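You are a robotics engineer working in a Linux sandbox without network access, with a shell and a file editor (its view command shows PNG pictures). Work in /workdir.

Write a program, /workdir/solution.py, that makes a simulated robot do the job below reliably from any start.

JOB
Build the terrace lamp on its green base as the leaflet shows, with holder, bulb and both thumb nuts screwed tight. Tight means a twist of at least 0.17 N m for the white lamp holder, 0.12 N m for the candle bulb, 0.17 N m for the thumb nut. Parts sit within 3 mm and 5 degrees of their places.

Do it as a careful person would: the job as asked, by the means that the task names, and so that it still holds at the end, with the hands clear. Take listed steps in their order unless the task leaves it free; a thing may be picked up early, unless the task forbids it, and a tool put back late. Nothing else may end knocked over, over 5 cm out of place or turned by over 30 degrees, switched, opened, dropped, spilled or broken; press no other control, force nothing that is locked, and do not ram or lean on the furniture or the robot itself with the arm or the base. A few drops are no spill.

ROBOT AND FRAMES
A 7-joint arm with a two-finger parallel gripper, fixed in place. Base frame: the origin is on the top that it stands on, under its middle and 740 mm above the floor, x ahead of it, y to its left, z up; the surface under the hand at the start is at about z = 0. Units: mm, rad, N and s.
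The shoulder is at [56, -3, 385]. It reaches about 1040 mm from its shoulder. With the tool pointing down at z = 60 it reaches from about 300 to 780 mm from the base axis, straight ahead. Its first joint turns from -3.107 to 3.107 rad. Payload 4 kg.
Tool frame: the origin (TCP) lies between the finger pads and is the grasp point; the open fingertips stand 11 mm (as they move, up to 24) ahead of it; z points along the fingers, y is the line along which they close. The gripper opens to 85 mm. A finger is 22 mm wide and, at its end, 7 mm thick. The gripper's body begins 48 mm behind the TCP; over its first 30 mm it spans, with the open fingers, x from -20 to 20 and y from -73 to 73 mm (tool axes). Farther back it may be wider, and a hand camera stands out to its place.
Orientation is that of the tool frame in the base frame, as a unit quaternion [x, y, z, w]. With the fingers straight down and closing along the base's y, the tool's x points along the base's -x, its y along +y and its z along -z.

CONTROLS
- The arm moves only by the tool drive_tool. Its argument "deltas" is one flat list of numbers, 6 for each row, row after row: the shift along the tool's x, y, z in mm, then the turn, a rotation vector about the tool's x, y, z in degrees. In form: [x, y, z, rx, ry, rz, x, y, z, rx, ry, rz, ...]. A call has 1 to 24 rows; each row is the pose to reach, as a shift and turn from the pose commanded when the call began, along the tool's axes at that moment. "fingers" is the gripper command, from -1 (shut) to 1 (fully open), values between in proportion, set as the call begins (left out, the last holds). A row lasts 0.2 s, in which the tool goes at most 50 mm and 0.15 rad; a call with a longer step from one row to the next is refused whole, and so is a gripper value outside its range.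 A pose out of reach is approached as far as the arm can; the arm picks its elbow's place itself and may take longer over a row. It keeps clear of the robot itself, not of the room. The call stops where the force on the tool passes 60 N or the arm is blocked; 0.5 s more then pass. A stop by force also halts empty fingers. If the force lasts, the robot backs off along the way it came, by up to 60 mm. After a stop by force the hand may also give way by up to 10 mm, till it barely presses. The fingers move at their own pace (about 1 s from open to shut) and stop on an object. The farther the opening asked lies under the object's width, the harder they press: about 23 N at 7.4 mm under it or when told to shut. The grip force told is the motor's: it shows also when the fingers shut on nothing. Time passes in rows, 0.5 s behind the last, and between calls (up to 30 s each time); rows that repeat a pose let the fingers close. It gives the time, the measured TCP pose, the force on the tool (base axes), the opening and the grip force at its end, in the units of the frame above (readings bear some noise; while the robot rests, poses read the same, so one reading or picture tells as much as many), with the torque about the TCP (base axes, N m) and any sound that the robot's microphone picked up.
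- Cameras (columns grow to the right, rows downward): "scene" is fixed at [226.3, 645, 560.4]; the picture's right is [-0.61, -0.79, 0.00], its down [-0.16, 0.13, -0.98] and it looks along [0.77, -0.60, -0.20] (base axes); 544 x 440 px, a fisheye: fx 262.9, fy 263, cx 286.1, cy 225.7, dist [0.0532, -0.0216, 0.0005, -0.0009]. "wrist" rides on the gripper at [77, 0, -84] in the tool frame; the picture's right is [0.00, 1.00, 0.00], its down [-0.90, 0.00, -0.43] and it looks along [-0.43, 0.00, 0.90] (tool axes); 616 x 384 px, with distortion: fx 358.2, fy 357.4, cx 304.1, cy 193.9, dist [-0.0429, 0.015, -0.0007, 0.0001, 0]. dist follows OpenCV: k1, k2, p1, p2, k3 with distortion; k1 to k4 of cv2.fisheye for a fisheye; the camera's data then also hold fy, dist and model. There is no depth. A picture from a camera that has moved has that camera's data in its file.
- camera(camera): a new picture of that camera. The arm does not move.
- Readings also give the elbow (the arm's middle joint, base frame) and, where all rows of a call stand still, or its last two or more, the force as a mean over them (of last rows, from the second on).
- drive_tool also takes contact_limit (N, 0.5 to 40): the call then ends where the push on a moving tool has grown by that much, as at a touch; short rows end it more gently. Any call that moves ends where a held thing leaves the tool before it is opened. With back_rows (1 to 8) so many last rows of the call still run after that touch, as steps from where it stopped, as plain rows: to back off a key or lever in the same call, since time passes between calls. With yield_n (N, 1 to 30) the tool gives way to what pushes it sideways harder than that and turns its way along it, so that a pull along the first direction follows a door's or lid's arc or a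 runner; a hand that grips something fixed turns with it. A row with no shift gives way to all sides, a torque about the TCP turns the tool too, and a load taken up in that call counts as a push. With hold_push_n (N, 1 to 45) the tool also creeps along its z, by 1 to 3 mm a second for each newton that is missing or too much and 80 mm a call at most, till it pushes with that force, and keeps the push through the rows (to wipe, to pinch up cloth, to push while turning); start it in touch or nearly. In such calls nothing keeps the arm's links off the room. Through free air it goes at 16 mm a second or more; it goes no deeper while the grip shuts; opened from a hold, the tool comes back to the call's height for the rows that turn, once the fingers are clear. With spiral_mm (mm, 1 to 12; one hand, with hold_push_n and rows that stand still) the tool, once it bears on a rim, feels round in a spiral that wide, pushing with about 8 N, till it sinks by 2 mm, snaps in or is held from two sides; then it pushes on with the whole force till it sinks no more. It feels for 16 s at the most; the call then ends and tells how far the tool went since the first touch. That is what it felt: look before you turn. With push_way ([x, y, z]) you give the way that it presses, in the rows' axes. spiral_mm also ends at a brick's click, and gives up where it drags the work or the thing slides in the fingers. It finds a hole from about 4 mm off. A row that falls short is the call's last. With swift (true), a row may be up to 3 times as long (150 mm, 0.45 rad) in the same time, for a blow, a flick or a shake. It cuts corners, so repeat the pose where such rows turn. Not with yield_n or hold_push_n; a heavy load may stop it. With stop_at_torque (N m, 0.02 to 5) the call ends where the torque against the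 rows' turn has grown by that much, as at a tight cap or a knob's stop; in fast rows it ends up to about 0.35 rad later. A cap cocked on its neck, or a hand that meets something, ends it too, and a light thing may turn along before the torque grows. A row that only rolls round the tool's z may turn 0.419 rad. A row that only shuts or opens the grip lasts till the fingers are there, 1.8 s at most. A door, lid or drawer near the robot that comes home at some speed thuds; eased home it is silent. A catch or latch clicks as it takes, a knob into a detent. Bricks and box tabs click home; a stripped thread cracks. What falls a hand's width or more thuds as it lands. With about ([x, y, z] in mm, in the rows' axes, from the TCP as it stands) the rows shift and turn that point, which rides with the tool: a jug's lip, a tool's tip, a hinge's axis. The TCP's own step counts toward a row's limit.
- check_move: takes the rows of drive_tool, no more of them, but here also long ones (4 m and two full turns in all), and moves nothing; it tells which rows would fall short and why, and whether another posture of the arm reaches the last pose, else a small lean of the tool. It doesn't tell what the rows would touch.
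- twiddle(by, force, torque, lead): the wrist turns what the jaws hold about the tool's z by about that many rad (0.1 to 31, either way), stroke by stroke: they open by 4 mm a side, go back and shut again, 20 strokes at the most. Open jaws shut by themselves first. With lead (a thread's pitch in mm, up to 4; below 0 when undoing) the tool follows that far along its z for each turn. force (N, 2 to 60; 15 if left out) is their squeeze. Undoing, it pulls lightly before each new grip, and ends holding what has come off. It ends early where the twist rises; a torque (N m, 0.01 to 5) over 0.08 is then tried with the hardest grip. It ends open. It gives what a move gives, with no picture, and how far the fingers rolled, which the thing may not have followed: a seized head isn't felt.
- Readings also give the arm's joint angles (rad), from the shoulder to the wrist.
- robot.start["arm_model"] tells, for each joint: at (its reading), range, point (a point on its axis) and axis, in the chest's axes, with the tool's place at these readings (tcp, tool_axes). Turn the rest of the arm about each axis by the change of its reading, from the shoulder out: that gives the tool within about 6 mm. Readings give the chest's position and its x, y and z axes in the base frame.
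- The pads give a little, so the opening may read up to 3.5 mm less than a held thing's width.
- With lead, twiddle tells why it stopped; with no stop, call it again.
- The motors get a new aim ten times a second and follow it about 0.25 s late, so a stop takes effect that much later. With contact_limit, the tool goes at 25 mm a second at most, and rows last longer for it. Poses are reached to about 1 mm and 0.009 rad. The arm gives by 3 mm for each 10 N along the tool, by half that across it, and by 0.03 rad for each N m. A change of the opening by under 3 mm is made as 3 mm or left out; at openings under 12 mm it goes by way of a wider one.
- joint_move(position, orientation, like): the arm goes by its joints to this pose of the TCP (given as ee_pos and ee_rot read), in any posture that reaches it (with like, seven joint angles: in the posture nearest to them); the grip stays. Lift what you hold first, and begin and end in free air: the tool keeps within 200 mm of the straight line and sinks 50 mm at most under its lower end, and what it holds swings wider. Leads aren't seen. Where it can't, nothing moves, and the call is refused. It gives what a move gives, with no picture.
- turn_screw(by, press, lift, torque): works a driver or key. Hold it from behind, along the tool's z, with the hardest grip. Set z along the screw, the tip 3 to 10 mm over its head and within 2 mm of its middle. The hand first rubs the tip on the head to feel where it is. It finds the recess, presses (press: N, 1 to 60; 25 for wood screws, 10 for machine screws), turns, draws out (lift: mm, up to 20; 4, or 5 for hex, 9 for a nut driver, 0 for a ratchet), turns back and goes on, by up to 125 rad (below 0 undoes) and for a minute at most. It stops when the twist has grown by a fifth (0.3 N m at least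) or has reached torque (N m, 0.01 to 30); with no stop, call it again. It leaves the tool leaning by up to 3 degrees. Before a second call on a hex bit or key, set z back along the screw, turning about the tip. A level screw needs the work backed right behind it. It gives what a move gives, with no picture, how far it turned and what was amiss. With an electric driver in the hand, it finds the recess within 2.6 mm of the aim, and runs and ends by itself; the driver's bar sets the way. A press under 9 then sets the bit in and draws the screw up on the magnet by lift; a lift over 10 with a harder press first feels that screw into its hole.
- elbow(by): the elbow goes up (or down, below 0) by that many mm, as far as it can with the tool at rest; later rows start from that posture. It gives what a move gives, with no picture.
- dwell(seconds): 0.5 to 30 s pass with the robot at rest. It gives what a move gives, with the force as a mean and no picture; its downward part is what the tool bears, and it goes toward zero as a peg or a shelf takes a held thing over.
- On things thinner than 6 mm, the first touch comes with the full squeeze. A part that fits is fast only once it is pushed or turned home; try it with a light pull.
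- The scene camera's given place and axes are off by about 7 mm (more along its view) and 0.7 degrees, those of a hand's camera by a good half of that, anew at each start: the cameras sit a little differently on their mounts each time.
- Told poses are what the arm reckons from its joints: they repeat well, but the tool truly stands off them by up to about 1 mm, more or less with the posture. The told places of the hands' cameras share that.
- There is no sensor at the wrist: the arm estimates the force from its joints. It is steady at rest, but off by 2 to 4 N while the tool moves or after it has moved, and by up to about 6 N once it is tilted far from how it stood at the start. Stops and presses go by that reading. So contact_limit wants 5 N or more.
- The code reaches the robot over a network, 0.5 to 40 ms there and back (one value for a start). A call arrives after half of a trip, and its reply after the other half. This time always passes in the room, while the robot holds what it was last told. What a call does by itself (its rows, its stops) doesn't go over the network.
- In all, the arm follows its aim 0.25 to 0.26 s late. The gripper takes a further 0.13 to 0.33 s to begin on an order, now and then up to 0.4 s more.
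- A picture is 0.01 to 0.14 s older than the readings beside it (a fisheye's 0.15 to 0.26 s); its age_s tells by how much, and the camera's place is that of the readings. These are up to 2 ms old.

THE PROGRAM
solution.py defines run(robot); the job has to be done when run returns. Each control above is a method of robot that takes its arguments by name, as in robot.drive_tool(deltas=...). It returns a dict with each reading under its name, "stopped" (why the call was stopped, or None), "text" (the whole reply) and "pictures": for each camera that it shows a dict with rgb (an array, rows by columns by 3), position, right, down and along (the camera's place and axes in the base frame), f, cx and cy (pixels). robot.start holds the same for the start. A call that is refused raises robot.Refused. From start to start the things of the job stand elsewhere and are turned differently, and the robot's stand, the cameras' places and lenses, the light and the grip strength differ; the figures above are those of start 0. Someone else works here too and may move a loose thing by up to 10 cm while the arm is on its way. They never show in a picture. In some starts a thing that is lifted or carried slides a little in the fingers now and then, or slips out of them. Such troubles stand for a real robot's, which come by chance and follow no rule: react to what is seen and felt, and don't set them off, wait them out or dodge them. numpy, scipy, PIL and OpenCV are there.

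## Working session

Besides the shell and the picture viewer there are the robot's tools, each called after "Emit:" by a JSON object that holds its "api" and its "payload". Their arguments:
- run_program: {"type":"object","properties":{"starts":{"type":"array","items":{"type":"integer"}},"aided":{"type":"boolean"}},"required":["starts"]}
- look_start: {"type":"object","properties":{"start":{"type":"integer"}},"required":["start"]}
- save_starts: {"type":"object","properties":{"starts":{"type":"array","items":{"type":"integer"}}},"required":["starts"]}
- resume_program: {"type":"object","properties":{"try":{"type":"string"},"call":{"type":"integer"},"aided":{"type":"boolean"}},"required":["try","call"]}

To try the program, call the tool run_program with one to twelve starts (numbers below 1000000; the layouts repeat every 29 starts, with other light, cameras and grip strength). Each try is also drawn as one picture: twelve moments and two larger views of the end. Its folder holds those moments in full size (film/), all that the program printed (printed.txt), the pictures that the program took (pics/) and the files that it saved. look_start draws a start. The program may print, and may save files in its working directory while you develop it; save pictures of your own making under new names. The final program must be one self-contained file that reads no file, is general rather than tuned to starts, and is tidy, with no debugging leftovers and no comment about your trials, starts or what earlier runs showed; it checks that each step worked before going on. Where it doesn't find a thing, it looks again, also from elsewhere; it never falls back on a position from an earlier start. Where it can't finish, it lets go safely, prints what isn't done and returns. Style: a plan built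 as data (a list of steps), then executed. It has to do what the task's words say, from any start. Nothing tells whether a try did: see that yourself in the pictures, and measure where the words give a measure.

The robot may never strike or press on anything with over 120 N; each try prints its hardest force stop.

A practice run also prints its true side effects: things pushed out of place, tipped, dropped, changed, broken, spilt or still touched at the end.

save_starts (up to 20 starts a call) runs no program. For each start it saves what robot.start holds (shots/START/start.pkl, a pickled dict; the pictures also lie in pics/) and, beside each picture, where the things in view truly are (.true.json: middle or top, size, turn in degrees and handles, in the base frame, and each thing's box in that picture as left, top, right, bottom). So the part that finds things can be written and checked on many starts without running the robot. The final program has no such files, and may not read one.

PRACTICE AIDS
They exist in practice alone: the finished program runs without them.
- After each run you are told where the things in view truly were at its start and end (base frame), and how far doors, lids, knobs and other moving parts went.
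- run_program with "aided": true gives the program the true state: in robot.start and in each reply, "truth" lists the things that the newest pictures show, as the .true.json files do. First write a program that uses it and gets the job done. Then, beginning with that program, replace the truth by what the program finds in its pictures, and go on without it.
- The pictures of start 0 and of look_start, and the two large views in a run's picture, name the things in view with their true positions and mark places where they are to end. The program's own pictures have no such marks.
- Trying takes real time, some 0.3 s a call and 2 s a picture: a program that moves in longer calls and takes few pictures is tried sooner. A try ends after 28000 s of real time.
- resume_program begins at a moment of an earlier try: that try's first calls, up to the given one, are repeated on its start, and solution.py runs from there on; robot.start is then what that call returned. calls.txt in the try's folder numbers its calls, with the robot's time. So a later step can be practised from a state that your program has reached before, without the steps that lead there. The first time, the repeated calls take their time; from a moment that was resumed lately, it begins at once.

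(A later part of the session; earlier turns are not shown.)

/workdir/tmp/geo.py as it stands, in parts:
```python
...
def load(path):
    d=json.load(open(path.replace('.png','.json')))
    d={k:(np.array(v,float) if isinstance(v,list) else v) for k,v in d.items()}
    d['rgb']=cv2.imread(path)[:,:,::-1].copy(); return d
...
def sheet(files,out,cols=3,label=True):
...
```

```bash
cd /workdir; ls; ls tmp tmp/src runs; cat tmp/src/a_geom.py
```

```text
pics
runs
shots
solution.py
start0
tmp
runs:
002_start1
004_start0
005_start0
006_start0
007_start0
008_start0
009_start0
010_start0
011_start0
012_start0
013_start0
014_start0
015_start0
016_start0
017_start0
018_start0
019_start0
020_start0
021_start0
022_start0
023_start0
024_start0
025_start0
026_start0
027_start0
028_start0
029_start0

tmp:
a.png
a1.png
a2.png
b.png
ba0.py
c.png
geo.py
he0.npy
lay.py
lib0.py
lib1.py
m1.py
m2.py
m3.py
m4.py
m5.py
mk.sh
ov.py
ov_scene_0.png
ov_scene_18.png
ov_scene_27.png
ov_scene_9.png
ov_wrist_0.png
ov_wrist_18.png
ov_wrist_27.png
ov_wrist_9.png
show.py
src

tmp/src:
a_geom.py
"""Builds the terrace lamp on its green base.

Lengths are in mm and angles in rad. A pose is a 4 x 4 matrix in the robot's base frame.
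Every part has its origin in the middle of its foot and its z along its axis.
"""
from dataclasses import dataclass, field
from itertools import product

import cv2
import numpy as np
from scipy.spatial.transform import Rotation

X, Y, Z = 0, 1, 2
rad = np.radians
inv = np.linalg.inv


class Trouble(Exception):
    """Something did not go as it should; the text says what."""


# ---------------------------------------------------------------- geometry

def shift(x=0.0, y=0.0, z=0.0):
    pose = np.eye(4)
    pose[:3, 3] = x, y, z
    return pose


def turn(axis, angle):
    """The turn about X, Y or Z; an array of angles gives an array of poses."""
    pose = np.tile(np.eye(4), np.shape(angle) + (1, 1))
    a, b = (axis + 1) % 3, (axis + 2) % 3
    pose[..., a, a] = pose[..., b, b] = np.cos(angle)
    pose[..., b, a] = np.sin(angle)
    pose[..., a, b] = -np.sin(angle)
    return pose


def from_vector(vector):
    """The pose of a shift followed by a rotation vector."""
    pose = shift(*vector[:3])
    pose[:3, :3] = Rotation.from_rotvec(vector[3:]).as_matrix()
    return pose


def to_vector(pose):
    return np.r_[pose[:3, 3], Rotation.from_matrix(pose[:3, :3]).as_rotvec()]


def apply(pose, points):
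    return points @ np.swapaxes(pose[..., :3, :3], -1, -2) + pose[..., None, :3, 3]


def moved_to(pose, position):
    pose = pose.copy()
    pose[..., :3, 3] = position
    return pose


def wrap(angle):
    return (angle + np.pi) % (2 * np.pi) - np.pi


def bearing(vector):
    return np.arctan2(vector[..., Y], vector[..., X])


def apart(a, b):
    return float(np.linalg.norm(a[:3, 3] - b[:3, 3]))


def slant(pose):
    """The angle between a pose's z and the vertical."""
    return float(np.arccos(np.clip(pose[Z, Z], -1, 1)))


def pointing(heading, lean):
    """A hand that points down, its camera toward `heading`, its fingers swung that way by `lean`."""
    return turn(Z, heading) @ turn(Y, -lean) @ turn(X, np.pi)


def box_points(xs, ys, zs, spacing=1e9):
    """A grid of points through a box; its corners alone if no spacing is given."""
    axes = [np.linspace(a, b, int(np.ceil(abs(b - a) / spacing)) + 1) for a, b in (xs, ys, zs)]
    return np.array(list(product(*axes)))


def lathe(*profile, x=0.0, y=0.0, count=48):
    """Points on circles about an upright axis, from (height, radius) pairs."""
    angle = np.linspace(0, 2 * np.pi, count, endpoint=False)
    return np.concatenate([np.c_[x + r * np.cos(angle), y + r * np.sin(angle), np.full(count, h)]
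                           for h, r in profile])


@dataclass(frozen=True)
class Solid:
    """An upright prism for keeping clear of: a rectangle of half sides `half`, grown by `radius`."""
    low: float
    high: float
    radius: float = 0.0
    half: tuple = (0.0, 0.0)
    centre: tuple = (0.0, 0.0)

    def distance(self, points):
        dx = np.abs(points[..., X] - self.centre[X]) - self.half[X]
        dy = np.abs(points[..., Y] - self.centre[Y]) - self.half[Y]
        side = np.hypot(np.maximum(dx, 0), np.maximum(dy, 0)) + np.minimum(np.maximum(dx, dy), 0) - self.radius
        end = np.maximum(self.low - points[..., Z], points[..., Z] - self.high)
        return np.hypot(np.maximum(side, 0), np.maximum(end, 0)) + np.minimum(np.maximum(side, end), 0)

    def points(self):
        """Points on the surface."""
        heights = np.linspace(self.low, self.high, int((self.high - self.low) / 25) + 2)
        ring = lathe(*[(h, self.radius + 1e-6) for h in heights], count=12)
        ring[:, :2] += np.sign(ring[:, :2]) * self.half + self.centre
        return ring


# ---------------------------------------------------------------- the robot's shape

UPPER_ARM, FOREARM, WRIST_TO_TCP = 420.8, 314.3, 309.5
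ELBOW_BEND = (0.30, 2.47)       # the range of joint 4 that leaves room for small moves
CAMERA = shift(77, 0, -85) @ turn(Y, rad(-25.4)) @ turn(Z, np.pi / 2)
FULL_OPENING = 85.0


def fingertip(opening):
    """How far the fingertips stand ahead of the TCP; they swing on 57 mm links."""
    return np.sqrt(57.15 ** 2 - (opening / 2 - 5) ** 2) - 32.7


def finger_boxes(opening):
    """The boxes that make up both fingers, each with the room to leave round it."""
    y, z = opening / 2, fingertip(opening)
    finger = [((-11, 11), (y, y + 7), (z - 37, z), 2.0),
              ((-9, 9), (y + 7, y + 14.5), (z - 37, z - 8), 2.0),
              ((-19, 19), (y + 3, y + 22), (z - 50, z - 37), 4.0),
              ((-12, 12), (y + 20, y + 32), (-50, z - 45), 4.0)]
    return [(xs, (side * ys[0], side * ys[1]), zs, room) for side in (1, -1) for xs, ys, zs, room in finger]


def hand_points(opening):
    """Points all over the hand in the tool frame, and the room to leave round each."""
    body = [((-20, 20), (-70, 70), (-90, -50), 6.0),
            ((-58, -33), (-20, 20), (-122, -85), 8.0),
            ((65, 100), (-15, 15), (-120, -83), 8.0),
            ((37, 80), (-45, 45), (-165, -145), 10.0)]
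    groups = [(box_points(*box[:3], spacing=11), box[3]) for box in finger_boxes(opening)]
    groups += [(box_points(*box[:3], spacing=20), box[3]) for box in body]
    groups.append((np.outer(np.arange(-120, -WRIST_TO_TCP - 20, -32), (0, 0, 1)), 56.0))
    return (np.concatenate([points for points, _ in groups]),
            np.concatenate([np.full(len(points), room) for points, room in groups]))


class Kinematics:
    """The arm as a planar chain with a spherical wrist."""

    def __init__(self, start):
        model = start['arm_model']
        points = np.array(model['point']) @ np.array(start['chest axes']) + start['chest position']
        self.shoulder = np.r_[points[0, :2], points[1, Z]]
        self.limits = np.array(model['range'])

    def forward(self, joints):
        """The poses of the tool and the places of the wrist and the elbow."""
        q = np.moveaxis(np.asarray(joints), -1, 0)
        elbow = shift(*self.shoulder) @ turn(Z, q[0]) @ turn(Y, q[1]) @ shift(z=UPPER_ARM)
        wrist = elbow @ turn(Z, -q[2]) @ turn(Y, q[3]) @ shift(z=FOREARM)
        tool = wrist @ turn(Z, -q[4]) @ turn(Y, q[5]) @ shift(z=WRIST_TO_TCP) @ turn(Z, np.pi - q[6])
        return tool, wrist[..., :3, 3], elbow[..., :3, 3]

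    def wrist_of(self, tool):
        """The wrist's place, seen from the shoulder."""
        return tool[..., :3, 3] - WRIST_TO_TCP * tool[..., :3, Z] - self.shoulder

    def inverse(self, tool):
        """The joint angles with the elbow up, and whether they are well inside their ranges."""
        wrist = self.wrist_of(tool)
        out, up = np.hypot(wrist[..., X], wrist[..., Y]), wrist[..., Z]
        cosine = (out ** 2 + up ** 2 - UPPER_ARM ** 2 - FOREARM ** 2) / (2 * UPPER_ARM * FOREARM)
        q1, q4 = bearing(wrist), np.arccos(np.clip(cosine, -1, 1))
        q2 = np.arctan2(out, up) - np.arctan2(FOREARM * np.sin(q4), UPPER_ARM + FOREARM * np.cos(q4))
        rest = turn(Y, -q2 - q4) @ turn(Z, -q1) @ tool
        side = np.where(rest[..., X, Z] < 0, -1.0, 1.0)
        q5 = -bearing(rest[..., :3, Z] * side[..., None])
        q6 = side * np.arccos(np.clip(rest[..., Z, Z], -1, 1))
        q7 = wrap(np.pi - bearing((turn(Y, -q6) @ turn(Z, q5) @ rest)[..., :3, X]))
        joints = np.stack([q1, q2, np.zeros_like(q1), q4, q5, q6, q7], -1)
        inside = ((joints > self.limits[:, 0] + 0.05) & (joints < self.limits[:, 1] - 0.05)).all(-1)
        return joints, inside & (q4 > ELBOW_BEND[0]) & (q4 < ELBOW_BEND[1]) & (out > 150)

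    def raised(self, tool, height):
        """The pose lifted by `height`, and drawn toward the robot if it would be out of reach."""
        tool = shift(z=height) @ tool
        wrist = self.wrist_of(tool)
        out = np.hypot(wrist[X], wrist[Y])
        excess = out - np.sqrt(max((UPPER_ARM + FOREARM - 25) ** 2 - wrist[Z] ** 2, 0))
        return shift(*(-max(excess, 0) * wrist[:2] / out)) @ tool
```

```bash
cd /workdir; cat tmp/geo.py; echo ------; cat tmp/show.py; echo -----; cat tmp/lay.py; echo -----; cat tmp/lib1.py
```

```text
import numpy as np, cv2, json, glob
def load(path):
    d=json.load(open(path.replace('.png','.json')))
    d={k:(np.array(v,float) if isinstance(v,list) else v) for k,v in d.items()}
    d['rgb']=cv2.imread(path)[:,:,::-1].copy(); return d
def camR(p):
    R=np.column_stack([p['right'],p['down'],p['along']]); u,s,vt=np.linalg.svd(R); return u@vt
def K(p): return np.array([[p['f'],0,p['cx']],[0,p['fy'],p['cy']],[0,0,1.]])
def proj(p,X):
    X=np.atleast_2d(np.asarray(X,float)); c=(X-p['position'])@camR(p)
    if p['model']=='fisheye': return cv2.fisheye.projectPoints(c[:,None],np.zeros(3),np.zeros(3),K(p),p['dist'])[0][:,0]
    return cv2.projectPoints(c,np.zeros(3),np.zeros(3),K(p),p['dist'])[0][:,0]
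def ray(p,uv):
    uv=np.atleast_2d(np.asarray(uv,float))[:,None]
    n=(cv2.fisheye.undistortPoints if p['model']=='fisheye' else cv2.undistortPoints)(uv,K(p),p['dist'])[:,0]
    d=np.c_[n,np.ones(len(n))]@camR(p).T; return d/np.linalg.norm(d,axis=1)[:,None]
def onz(p,uv,z):
    d=ray(p,uv); return p['position']+d*((z-p['position'][2])/d[:,2])[:,None]
def tri(obs):
    A=np.zeros((3,3)); b=np.zeros(3)
    for p,uv in obs:
        d=ray(p,uv)[0]; M=np.eye(3)-np.outer(d,d); A+=M; b+=M@p['position']
    return np.linalg.solve(A,b)
def sheet(files,out,cols=3,label=True):
    ims=[]
    for f in files:
        im=cv2.imread(f) if isinstance(f,str) else f
        if label and isinstance(f,str): cv2.putText(im,f.split('/')[-1][:3],(5,20),0,.7,(0,255,255),2)
        ims.append(im)
    h=max(i.shape[0] for i in ims); w=max(i.shape[1] for i in ims)
    ims=[cv2.copyMakeBorder(i,0,h-i.shape[0],0,w-i.shape[1],cv2.BORDER_CONSTANT) for i in ims]
    while len(ims)%cols: ims.append(np.zeros_like(ims[0]))
    cv2.imwrite(out,np.vstack([np.hstack(ims[i:i+cols]) for i in range(0,len(ims),cols)]))
from scipy.spatial.transform import Rotation as Rot
def adj(p,x):
    q=dict(p); R=camR(p); q['position']=p['position']+R@x[:3]; R=R@Rot.from_rotvec(x[3:6]).as_matrix()
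    q['right'],q['down'],q['along']=R.T
    return q
def circ(c,r,z,n=72):
    t=np.linspace(0,2*np.pi,n,endpoint=False); return np.c_[c[0]+r*np.cos(t),c[1]+r*np.sin(t),np.full(n,z)]
def crop(p,X,half,k,pts=(),gain=1.0):
    u=proj(p,X)[0]; x0,y0=u[0]-half[0],u[1]-half[1]
    M=np.array([[k,0,-x0*k],[0,k,-y0*k]])
    im=cv2.warpAffine(p['rgb'][:,:,::-1],M,(int(2*half[0]*k),int(2*half[1]*k)),flags=cv2.INTER_CUBIC)
    im=(255*(im/255.)**(1/gain)).astype(np.uint8)
    for C in pts:
        for q in (proj(p,C)-[x0,y0])*k:
            cv2.circle(im,(int(q[0]*16),int(q[1]*16)),16,(255,0,255),-1,cv2.LINE_AA,4)
    return im
------
import sys,glob; sys.path.insert(0,'/workdir/tmp')
from geo import *
d=sorted(glob.glob('/workdir/runs/*'))[-1] if len(sys.argv)<2 or sys.argv[1]=='-' else glob.glob('/workdir/runs/'+sys.argv[1]+'*')[0]
f=sorted(glob.glob(d+'/pics/*wrist.png'))
sl=sys.argv[2] if len(sys.argv)>2 else '-9:'
f=eval('f['+sl+']'); print(d,len(f)); sheet(f,'/workdir/tmp/a.png',3)
-----
import json,glob,pickle,numpy as np,cv2
def layout(s):
    T={}
    for f in sorted(glob.glob(f'/workdir/shots/{s}/pics/*.true.json')):
        for t in json.load(open(f))['things']:
            T[(t['name'],tuple(t['centre']))]=t
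    return list(T.values())
if __name__=='__main__':
    ims=[]
    for s in range(29):
        st=pickle.load(open(f'/workdir/shots/{s}/start.pkl','rb')); L=layout(s)
        im=np.full((400,330,3),255,np.uint8); k=.23
        P=lambda p:(int(70+p[0]*k),int(200-p[1]*k))
        for r in (240,725): cv2.circle(im,P((60,0)),int(r*k),(200,200,200),1)
        cv2.circle(im,P((60,0)),10,(0,0,0),-1)
        row=[]
        for t in L:
            n=t['name'];c=t['centre']
            if n=='leaflet':
                b=cv2.boxPoints(((c[0],c[1]),(420,193),t['yaw'])); cv2.polylines(im,[np.array([P(x) for x in b])],True,(90,90,90),1); continue
            col={'red':(0,0,255),'lam':(255,200,0),'bra':(0,160,200),'whi':(120,120,120),'can':(255,0,255),'thu':(0,130,0)}[n[:3]]
            cv2.circle(im,P(c),max(2,int(t['size'][1]/2*k)),col,-1)
            if n[:3] in('bra','can'):
                d=np.array([np.cos(np.radians(t['yaw'])),np.sin(np.radians(t['yaw']))])*(78 if n[0]=='b' else 42); cv2.line(im,P(c[:2]-d),P(c[:2]+d),col,2)
            row.append(f"{n.split()[-1][:3]}{np.hypot(c[0]-60,c[1]):.0f}/{np.degrees(np.arctan2(c[1],c[0]-60)):.0f}")
        cv2.drawMarker(im,P(st['ee_pos']),(0,0,0),cv2.MARKER_CROSS,10)
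        sc=st['pictures']['scene']['position']; cv2.drawMarker(im,P(sc),(255,0,0),cv2.MARKER_DIAMOND,10)
        cv2.putText(im,str(s),(5,20),0,.7,(0,0,0),2); cv2.rectangle(im,(0,0),(329,399),(0,0,0),1); ims.append(im)
        print(s,np.round(st['ee_pos']),np.round(sc),' '.join(row))
    ims.append(ims[0]*0)
    cv2.imwrite('/workdir/tmp/a.png',np.vstack([np.hstack(ims[i:i+6]) for i in range(0,30,6)]))
-----
import numpy as np, cv2, json, time
from scipy.spatial.transform import Rotation as Rot
np.set_printoptions(precision=2,suppress=True,linewidth=200)
CAM_P=np.array([77.,0,-84]); 
CAM_R=np.array([[0,1,0],[-0.9033,0,-0.4291],[-0.4291,0,0.9033]]).T
Z=np.array([0,0,1.])
def unit(v):
    v=np.asarray(v,float); return v/np.linalg.norm(v)
def rot(axis,a):
    x,y,z=axis; K=np.array([[0,-z,y],[z,0,-x],[-y,x,0]])
    return np.eye(3)+np.sin(a)*K+(1-np.cos(a))*K@K
def rotvec(R): return Rot.from_matrix(R).as_rotvec()
def hd(a): return np.array([np.cos(a),np.sin(a),0.])
def frame(cam_dir,tilt=0.):
    """tool x (camera side) toward heading cam_dir; tilt>0 swings the fingers toward that heading"""
    h=hd(cam_dir); x=h*np.cos(tilt)+Z*np.sin(tilt); z=h*np.sin(tilt)-Z*np.cos(tilt)
    return np.column_stack([x,np.cross(z,x),z])
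def tip(w): return 11+57.15*(np.sqrt(1-((w/2-5)/57.15)**2)-0.765)
MODEL={'arm_model': {'at': [-0.96813, 0.56898, 0.06981, 1.46084, -0.04119, 1.11404, -2.09562], 'range': [[-3.05433, 3.05433], [-2.19911, 2.19911], [-3.05433, 3.05433], [0.03491, 2.53073], [-3.05433, 3.05433], [-2.04204, 2.04204], [-3.05433, 3.05433]], 'point': [[60.0, 0.0, -128.3], [55.6, -3.0, 0.0], [114.6, -100.1, 177.3], [184.3, -190.1, 354.2], [283.5, -348.6, 261.9], [331.3, -430.7, 215.1], [331.3, -430.6, 47.6]], 'axis': [[0.0, 0.0, 1.0], [0.8238, 0.5668, 0.0], [-0.3054, 0.4439, -0.8424], [0.8551, 0.5171, -0.0376], [-0.4499, 0.7761, 0.4419], [0.865, 0.5017, -0.0006], [0.0009, -0.0005, 1.0]], 'slides': [False, False, False, False, False, False, False], 'tcp': [331.2, -430.5, -94.4], 'tool_axes': [[-1.0, -0.0009, 0.0009], [-0.0009, 1.0, 0.0005], [-0.0009, 0.0005, -1.0]]}, 'chest position': [-0.2, -0.0, 384.8], 'chest axes': [[1.0, 0.0, 0.0], [0.0, 1.0, 0.0], [0.0, 0.0, 1.0]]}
class Kin:
    def __init__(s,start):
        m=start['arm_model']; o=np.array(start['chest position']); A=np.array(start['chest axes']).T
        s.at=np.array(m['at']); s.lim=np.array(m['range'])
        s.pt=np.array(m['point'])@A.T+o; s.ax=np.array([unit(a) for a in np.array(m['axis'])@A.T])
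        s.tcp=A@m['tcp']+o; s.R=Rot.from_matrix(A@np.array(m['tool_axes']).T).as_matrix()
        s.hub=s.pt[0]*[1,1,0]
    def fk(s,q):
        R=np.eye(3); t=np.zeros(3); P=[];W=[]
        for i in range(7):
            P.append(R@s.pt[i]+t); W.append(R@s.ax[i])
            r=rot(s.ax[i],q[i]-s.at[i]); t=t+R@(s.pt[i]-r@s.pt[i]); R=R@r
        return R@s.tcp+t,R@s.R,np.array(P),np.array(W)
    def ik(s,p,R,q,free=(0,1,3,4,5,6),n=40):
        q=np.array(q,float); free=list(free)
        for _ in range(n):
            x,S,P,W=s.fk(q); e=np.r_[(p-x)/300,rotvec(R@S.T)]
            if np.abs(e).max()<1e-3: return q
            J=np.r_[np.cross(W,x-P).T/300,W.T][:,free]
            d=J.T@np.linalg.solve(J@J.T+1e-4*np.eye(6),e)
            q[free]+=d*min(1,.5/np.abs(d).max())
    def posture(s,p,R):
        w=p-R[:,2]*310-s.hub; az=np.arctan2(w[1],w[0]); best=None
        for j5,j6 in ((0,1.),(1.2,1.),(-1.2,1.),(0,-.5)):
            q=s.ik(p,R,[az,.7,0,1.5,j5,j6,0])
            if q is None: continue
            q=(q+np.pi)%(2*np.pi)-np.pi
            for v in (q,(q*[1,1,1,1,1,-1,1]+[0,0,0,0,np.pi,0,np.pi]+np.pi)%(2*np.pi)-np.pi):
                if (v>s.lim[:,0]+.05).all() and (v<s.lim[:,1]-.05).all() and (best is None or abs(v[4])<abs(best[4])): best=v
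            if best is not None: return best
class Arm:
    def __init__(s,robot):
        s.r=robot; s.take(robot.start)
        s.kin=Kin(MODEL)
    def take(s,o):
        s.o=o; s.p=np.array(o['ee_pos'],float); s.R=Rot.from_quat(o['ee_rot']).as_matrix(); s.q=np.array(o['joint angles']); return o
    def log(s,tag):
        o=s.o
        extra=[l for l in o['text'].split('\n') if l.split(':')[0] not in ('t','ee_pos','ee_rot','force','moment','width','grasp_force','joint angles','elbow','chest position','chest axes',"joints allow a turn about the tool's z of")]
        print(tag,'t',o['t'],'p',s.p,'F',o['force'],'M',o['moment'],'w',o['width'],o['grasp_force'],'q',s.q,o['stopped'] or '',extra)
    def rows(s,rows,**kw):
        return s.take(s.r.drive_tool(deltas=[float(x) for x in np.ravel(rows)],**kw))
    def go(s,p,R=None,step=40.,turn=0.13,hold=0,**kw):
        p=np.asarray(p,float); R=s.R if R is None else R
        while True:
            d=s.R.T@(p-s.p); w=rotvec(s.R.T@R)
            n=max(1,int(np.ceil(max(np.linalg.norm(d)/step,np.linalg.norm(w)/turn))))
            m=min(n,24-hold)
            o=s.rows([np.r_[d,np.degrees(w)]*min(i,m)/n for i in range(1,m+1+hold)],**kw)
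            if o['stopped'] or m==n or 'out of reach' in o['text']: return o
    def jmove(s,p,R):
        p=np.asarray(p,float); q=s.kin.posture(p,R)
        o=s.take(s.r.joint_move(position=[float(x) for x in p],orientation=[float(x) for x in Rot.from_matrix(R).as_quat()],like=[float(x) for x in q])); return o
    def grip(s,w):
        return s.rows([0]*6,fingers=float(np.clip(w/42.5-1,-1,1)))
    def pic(s,c='wrist'):
        return s.r.camera(camera=c)['pictures'][c]

def truth(a,name):
    o=a.r.camera(camera='scene')
    print('   truth',[(t['centre'],t['yaw'],t['tilt'],t['foot_top_z']) for t in o['truth'] if name in t['name']])
```

View /workdir/start0/pics/000_scene.png

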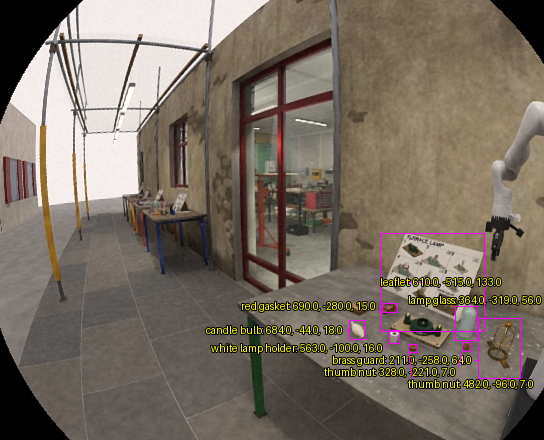

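View /workdir/start0/pics/000_wrist.png

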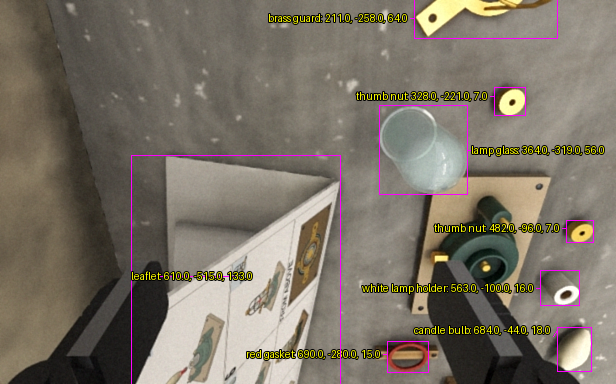

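```bash
cd /workdir; python tmp/show.py 006 0:12; cp tmp/a.png tmp/a1.png; python tmp/show.py 006 12:24; cp tmp/a.png tmp/a2.png; cat shots/0/pics/000_wrist.true.json | head -c 3000; cat shots/0/pics/000_wrist.json; cat runs/006_start0/calls.txt | head -20
```

```text
/workdir/runs/006_start0 12
/workdir/runs/006_start0 12
{"time_s": 0.0, "things": [{"name": "red gasket", "centre": [690.0, -280.0, 15.0], "size": [58.0, 58.0, 5.0], "yaw": 90.0, "tilt": 0, "foot_top_z": [12.0, 17.0], "box": [387, 341, 428, 372]}, {"name": "lamp glass", "centre": [364.0, -319.0, 56.0], "size": [60.0, 60.0, 111.0], "yaw": -83.0, "tilt": 0, "foot_top_z": [0.0, 111.0], "box": [379, 105, 467, 194]}, {"name": "brass guard", "centre": [211.0, -258.0, 64.0], "size": [156.0, 78.0, 127.0], "yaw": 129.0, "tilt": 0, "foot_top_z": [0.0, 127.0], "box": [414, -5, 557, 38]}, {"name": "white lamp holder", "centre": [563.0, -100.0, 16.0], "size": [30.0, 30.0, 31.0], "yaw": -125.0, "tilt": 0, "foot_top_z": [0.0, 31.0], "box": [540, 270, 579, 305]}, {"name": "candle bulb", "centre": [684.0, -44.0, 18.0], "size": [35.0, 35.0, 84.0], "yaw": -129.0, "tilt": 102, "foot_top_z": [-14.0, 50.0], "box": [557, 327, 591, 371]}, {"name": "thumb nut", "centre": [328.0, -221.0, 7.0], "size": [25.0, 25.0, 14.0], "yaw": -56.0, "tilt": 0, "foot_top_z": [0.0, 14.0], "box": [494, 87, 525, 115]}, {"name": "thumb nut", "centre": [482.0, -96.0, 7.0], "size": [25.0, 25.0, 14.0], "yaw": -131.0, "tilt": 0, "foot_top_z": [0.0, 14.0], "box": [566, 220, 593, 242]}, {"name": "leaflet", "centre": [610.0, -515.0, 133.0], "size": [420.0, 193.0, 265.0], "yaw": 172.0, "tilt": 0, "foot_top_z": [0.0, 265.0], "box": [131, 155, 340, 393]}]}{"position": [254.6, -430.5, 375.9], "right": [-0.0004, 1.0, 0.0002], "down": [0.9033, 0.0003, 0.4291], "along":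 [0.4291, 0.0003, -0.9033], "f": 358.2, "cx": 304.1, "cy": 193.9, "fy": 357.4, "dist": [-0.0429, 0.015, -0.0007, 0.0001, 0], "model": "radial", "age_s": 0.048}1 1.7 s drive_tool
2 4.0 s drive_tool
3 4.0 s camera
4 5.9 s drive_tool
5 5.9 s camera
6 7.2 s drive_tool
7 7.2 s camera
8 9.4 s drive_tool
9 9.4 s camera
10 11.9 s drive_tool
11 11.9 s camera
12 14.3 s drive_tool
13 14.3 s camera
14 15.1 s drive_tool
15 15.1 s camera
16 17.8 s drive_tool
17 17.8 s camera
18 20.8 s drive_tool
19 20.8 s camera
20 23.5 s drive_tool
```

View /workdir/tmp/a1.png

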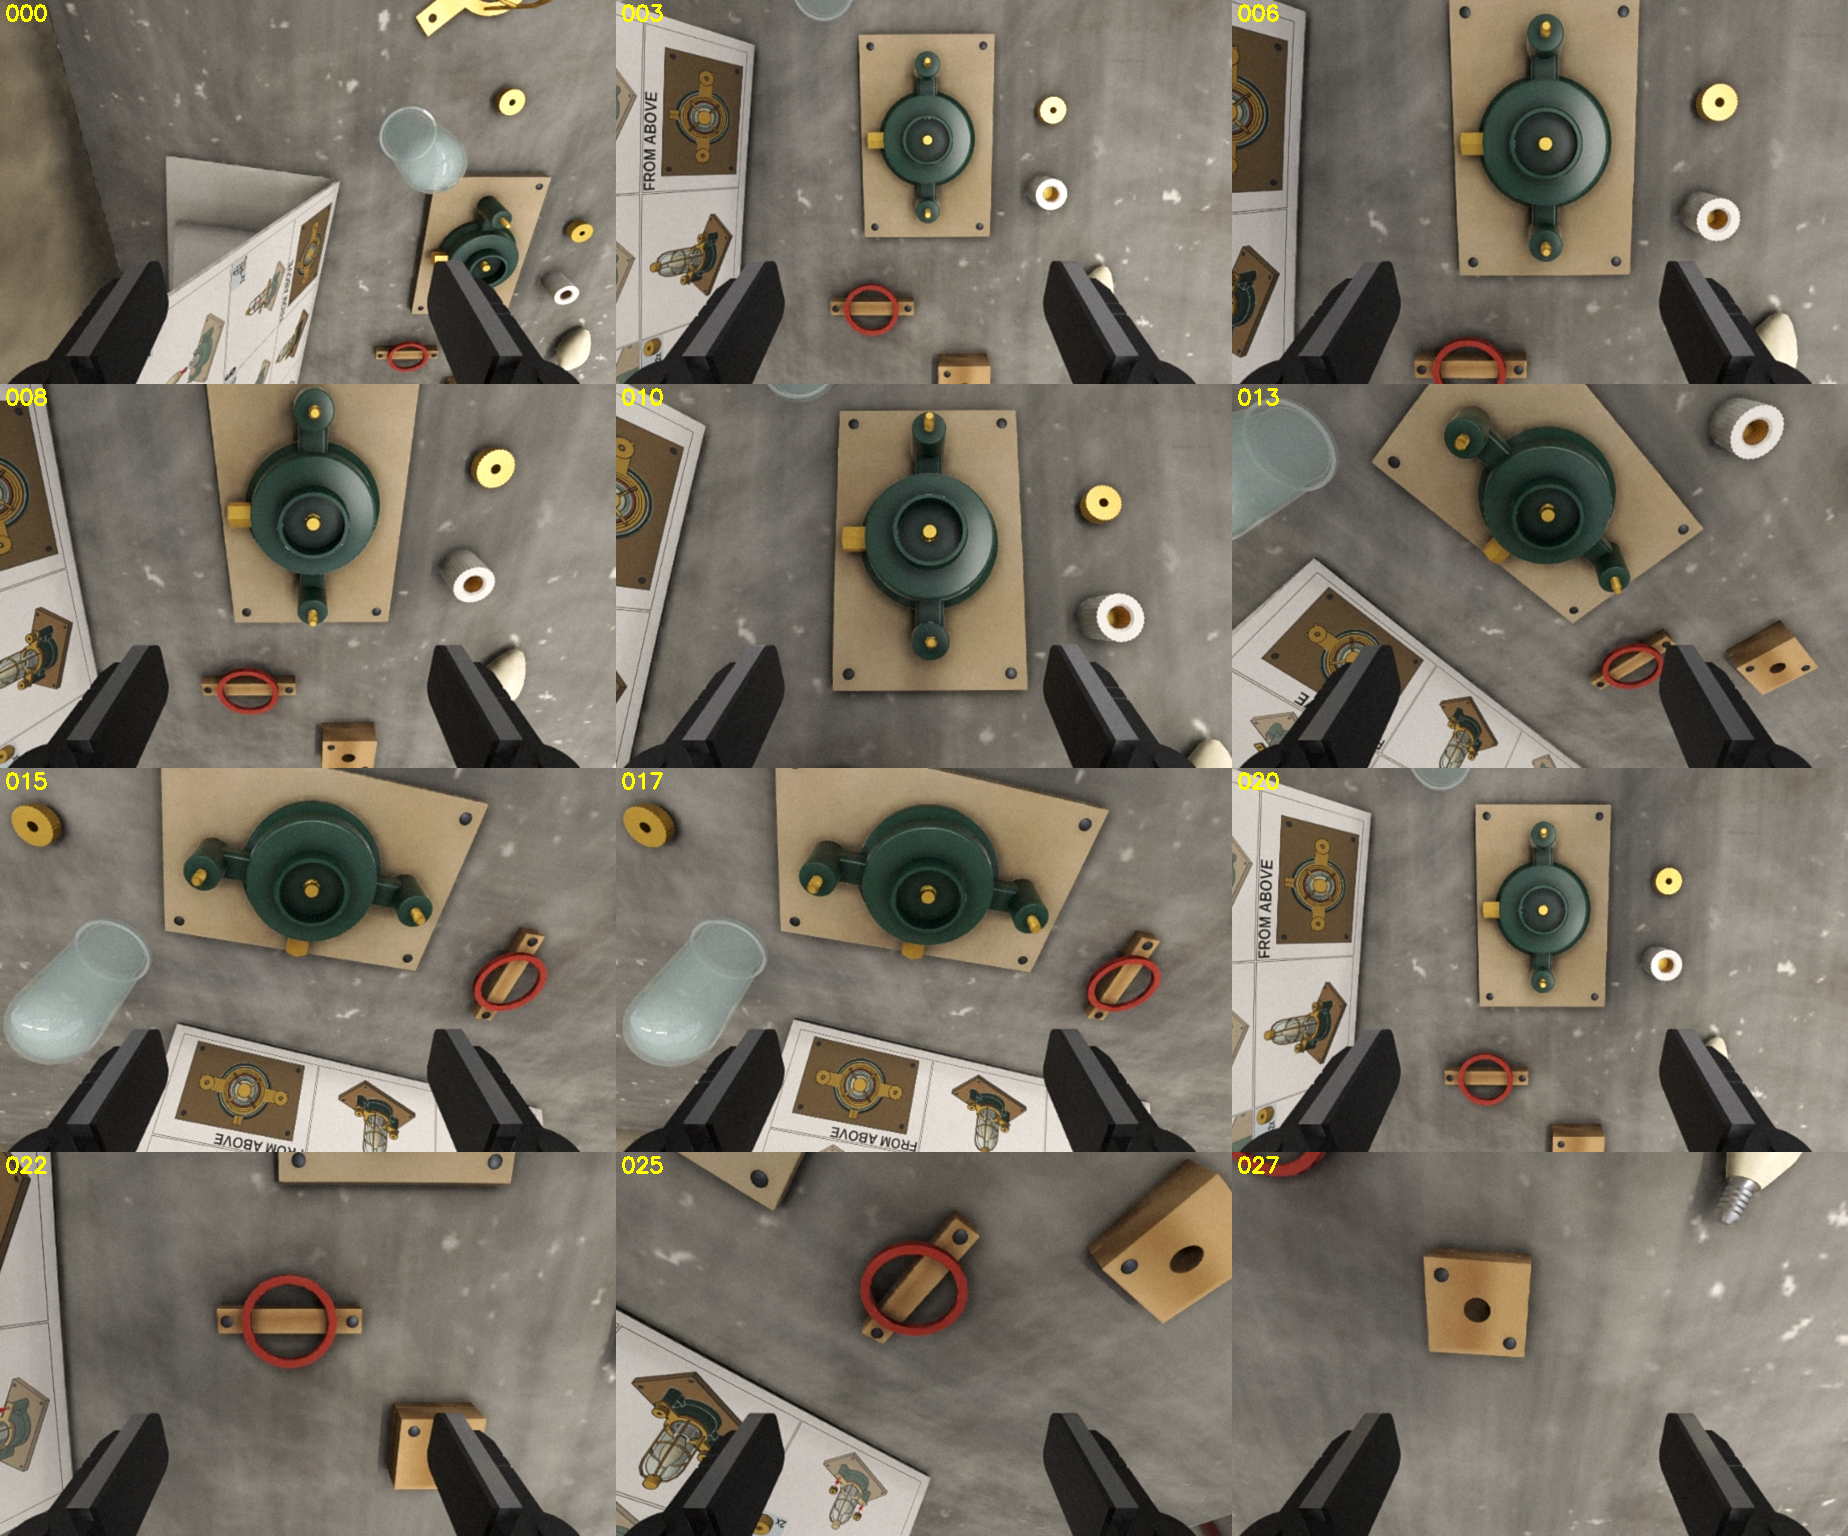

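View /workdir/tmp/a2.png

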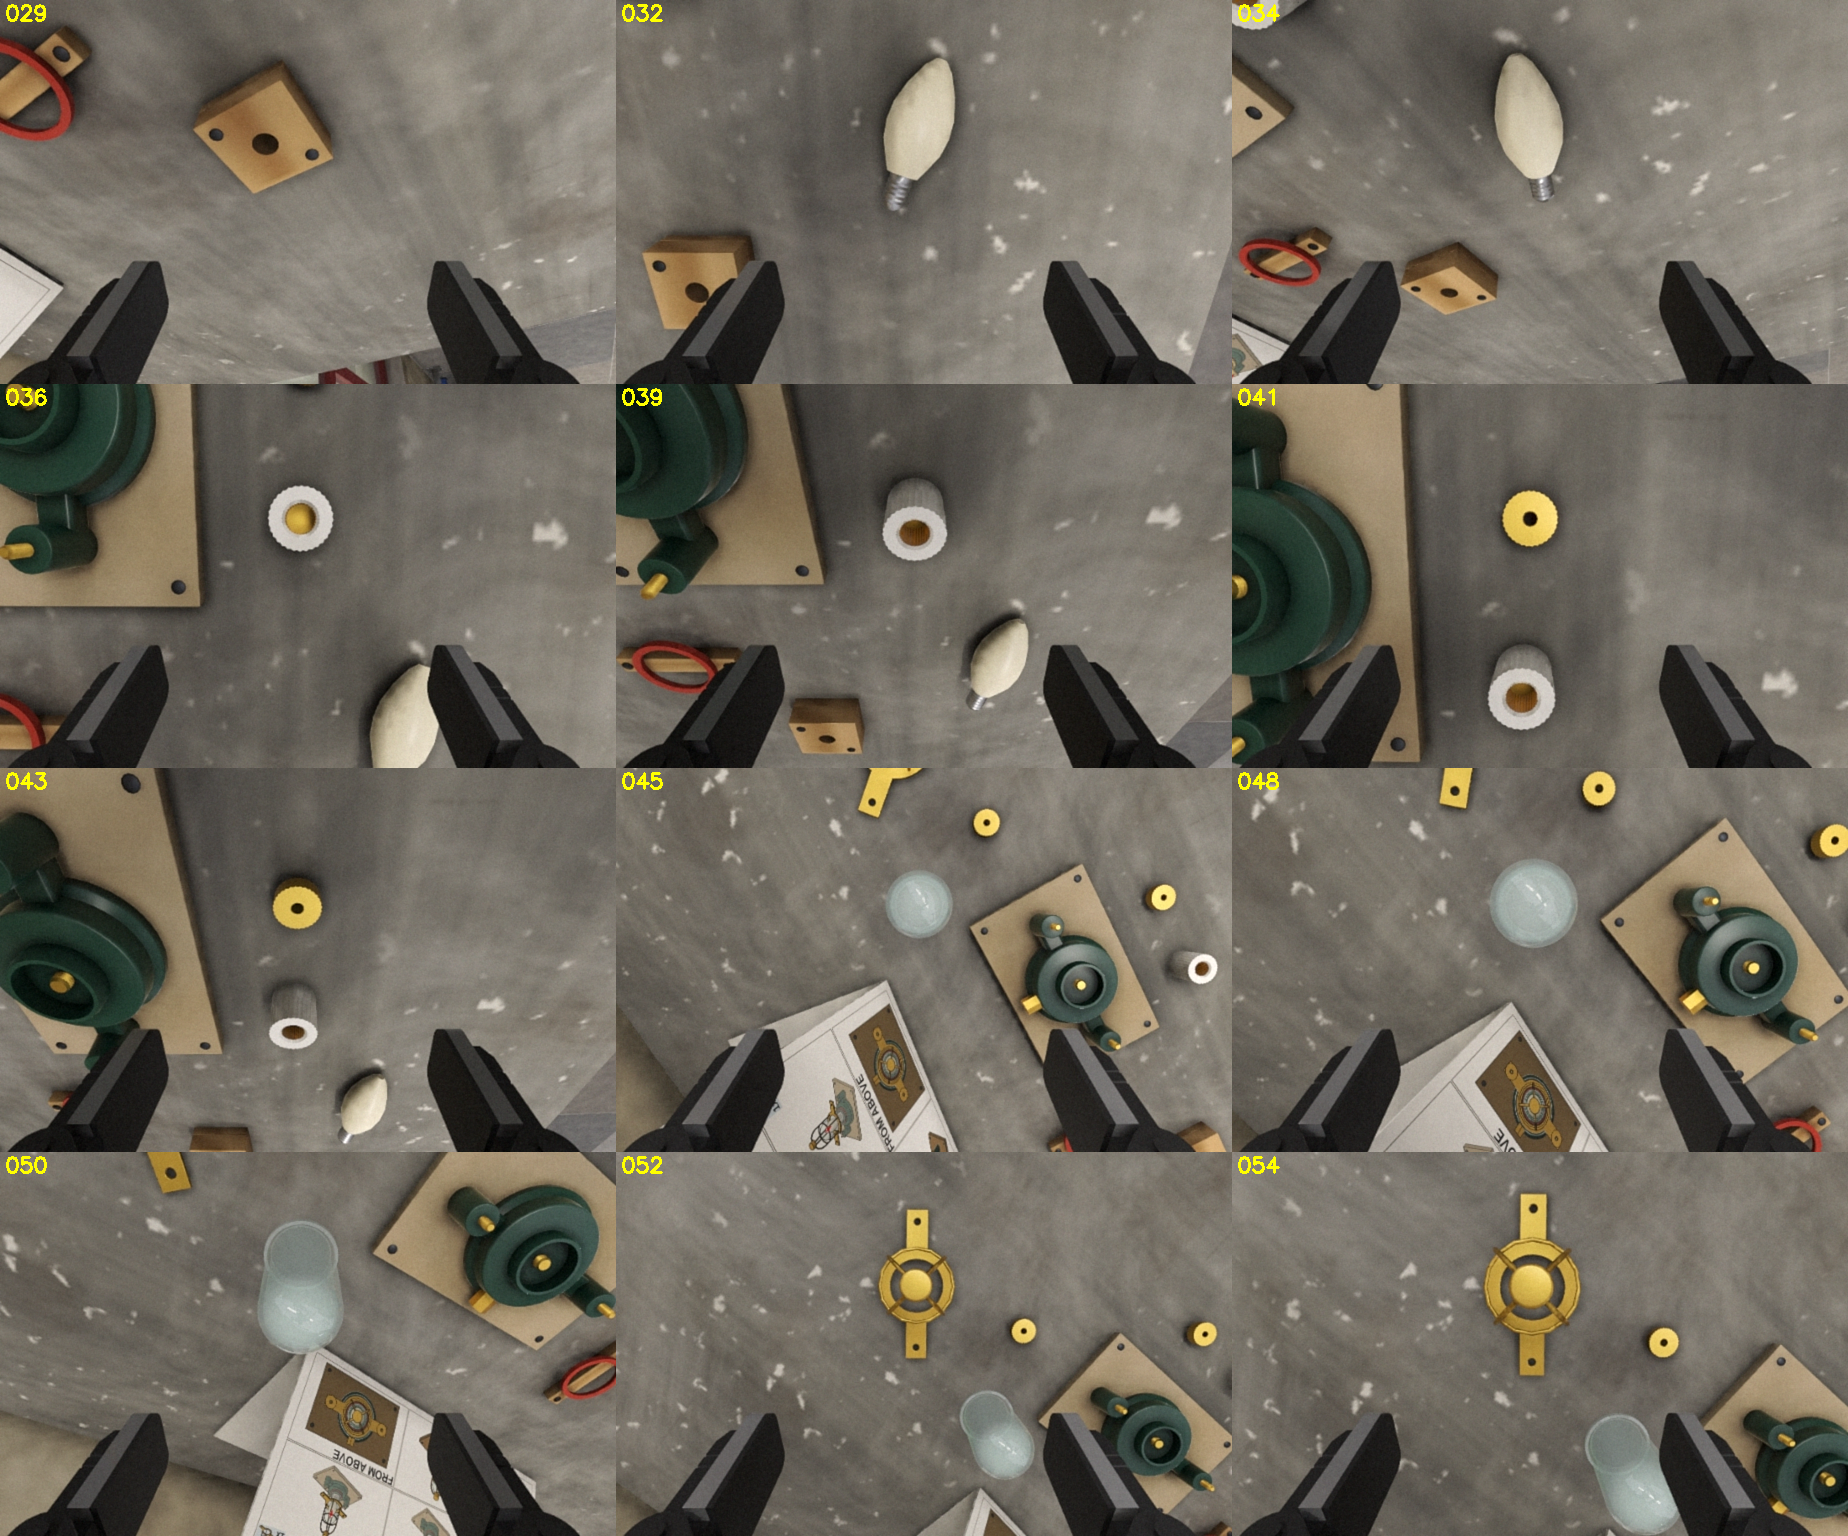

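```bash
cd /workdir; python - <<'E'
import sys; sys.path.insert(0,'tmp')
from geo import *
import pickle
ims=[]
for s in range(29):
    im=cv2.imread(f'shots/{s}/pics/000_wrist.png'); im=cv2.resize(im,None,fx=.6,fy=.6,interpolation=cv2.INTER_AREA); cv2.putText(im,str(s),(5,20),0,.7,(0,255,255),2); ims.append(im)
sheet(ims,'tmp/a.png',5)
st=pickle.load(open('shots/3/start.pkl','rb'))
for k,v in st.items():
    if k not in('pictures','text'): print(k,v)
print({k:v for k,v in st['pictures']['wrist'].items() if k!='rgb'})
E
```

```text
stopped None
t 0.0
ee_pos [429.5, 333.0, 315.7]
ee_rot [0.001, 1.0, 0.0, 0.0]
force [0.0, 0.0, 0.0]
moment [0.0, 0.0, 0.0]
width 85.2
grasp_force 0.0
joint angles [0.613, 0.531, -0.188, 1.456, 0.103, 1.166, 2.323]
elbow [235.9, 116.9, 747.9]
chest position [-0.0, 0.0, 384.8]
chest axes [[1.0, -0.0002, 0.0], [0.0002, 1.0, 0.0], [0.0, 0.0, 1.0]]
arm_model {'at': [0.61331, 0.53041, -0.18867, 1.45508, 0.10367, 1.16553, 2.32321], 'range': [[-3.05433, 3.05433], [-2.19911, 2.19911], [-3.05433, 3.05433], [0.03491, 2.53073], [-3.05433, 3.05433], [-2.04204, 2.04204], [-3.05433, 3.05433]], 'point': [[60.0, 0.0, -128.3], [63.1, -4.4, 0.0], [153.8, 51.6, 181.5], [236.4, 117.4, 363.6], [363.0, 261.7, 282.1], [429.5, 332.8, 240.4], [429.4, 333.0, 72.9]], 'axis': [[0.0, 0.0, 1.0], [-0.5755, 0.8178, 0.0], [-0.4137, -0.2911, -0.8626], [-0.6976, 0.7102, 0.0949], [-0.6288, -0.6704, 0.3939], [-0.7294, 0.6841, -0.0002], [-0.0004, -0.0002, 1.0]], 'slides': [False, False, False, False, False, False, False], 'tcp': [429.5, 333.0, -69.1], 'tool_axes': [[-1.0, 0.001, -0.0004], [0.001, 1.0, 0.0002], [0.0004, 0.0002, -1.0]]}
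{'position': array([352.9, 333.1, 401. ]), 'right': array([1.3e-03, 1.0e+00, 4.0e-04]), 'down': array([ 0.9018, -0.0013,  0.4321]), 'along': array([ 4.321e-01, -3.000e-04, -9.018e-01]), 'f': 358.2, 'cx': 304.1, 'cy': 193.9, 'fy': 357.4, 'dist': array([-0.0429,  0.015 , -0.0007,  0.0001,  0.    ]), 'model': 'radial', 'age_s': 0.026}
```

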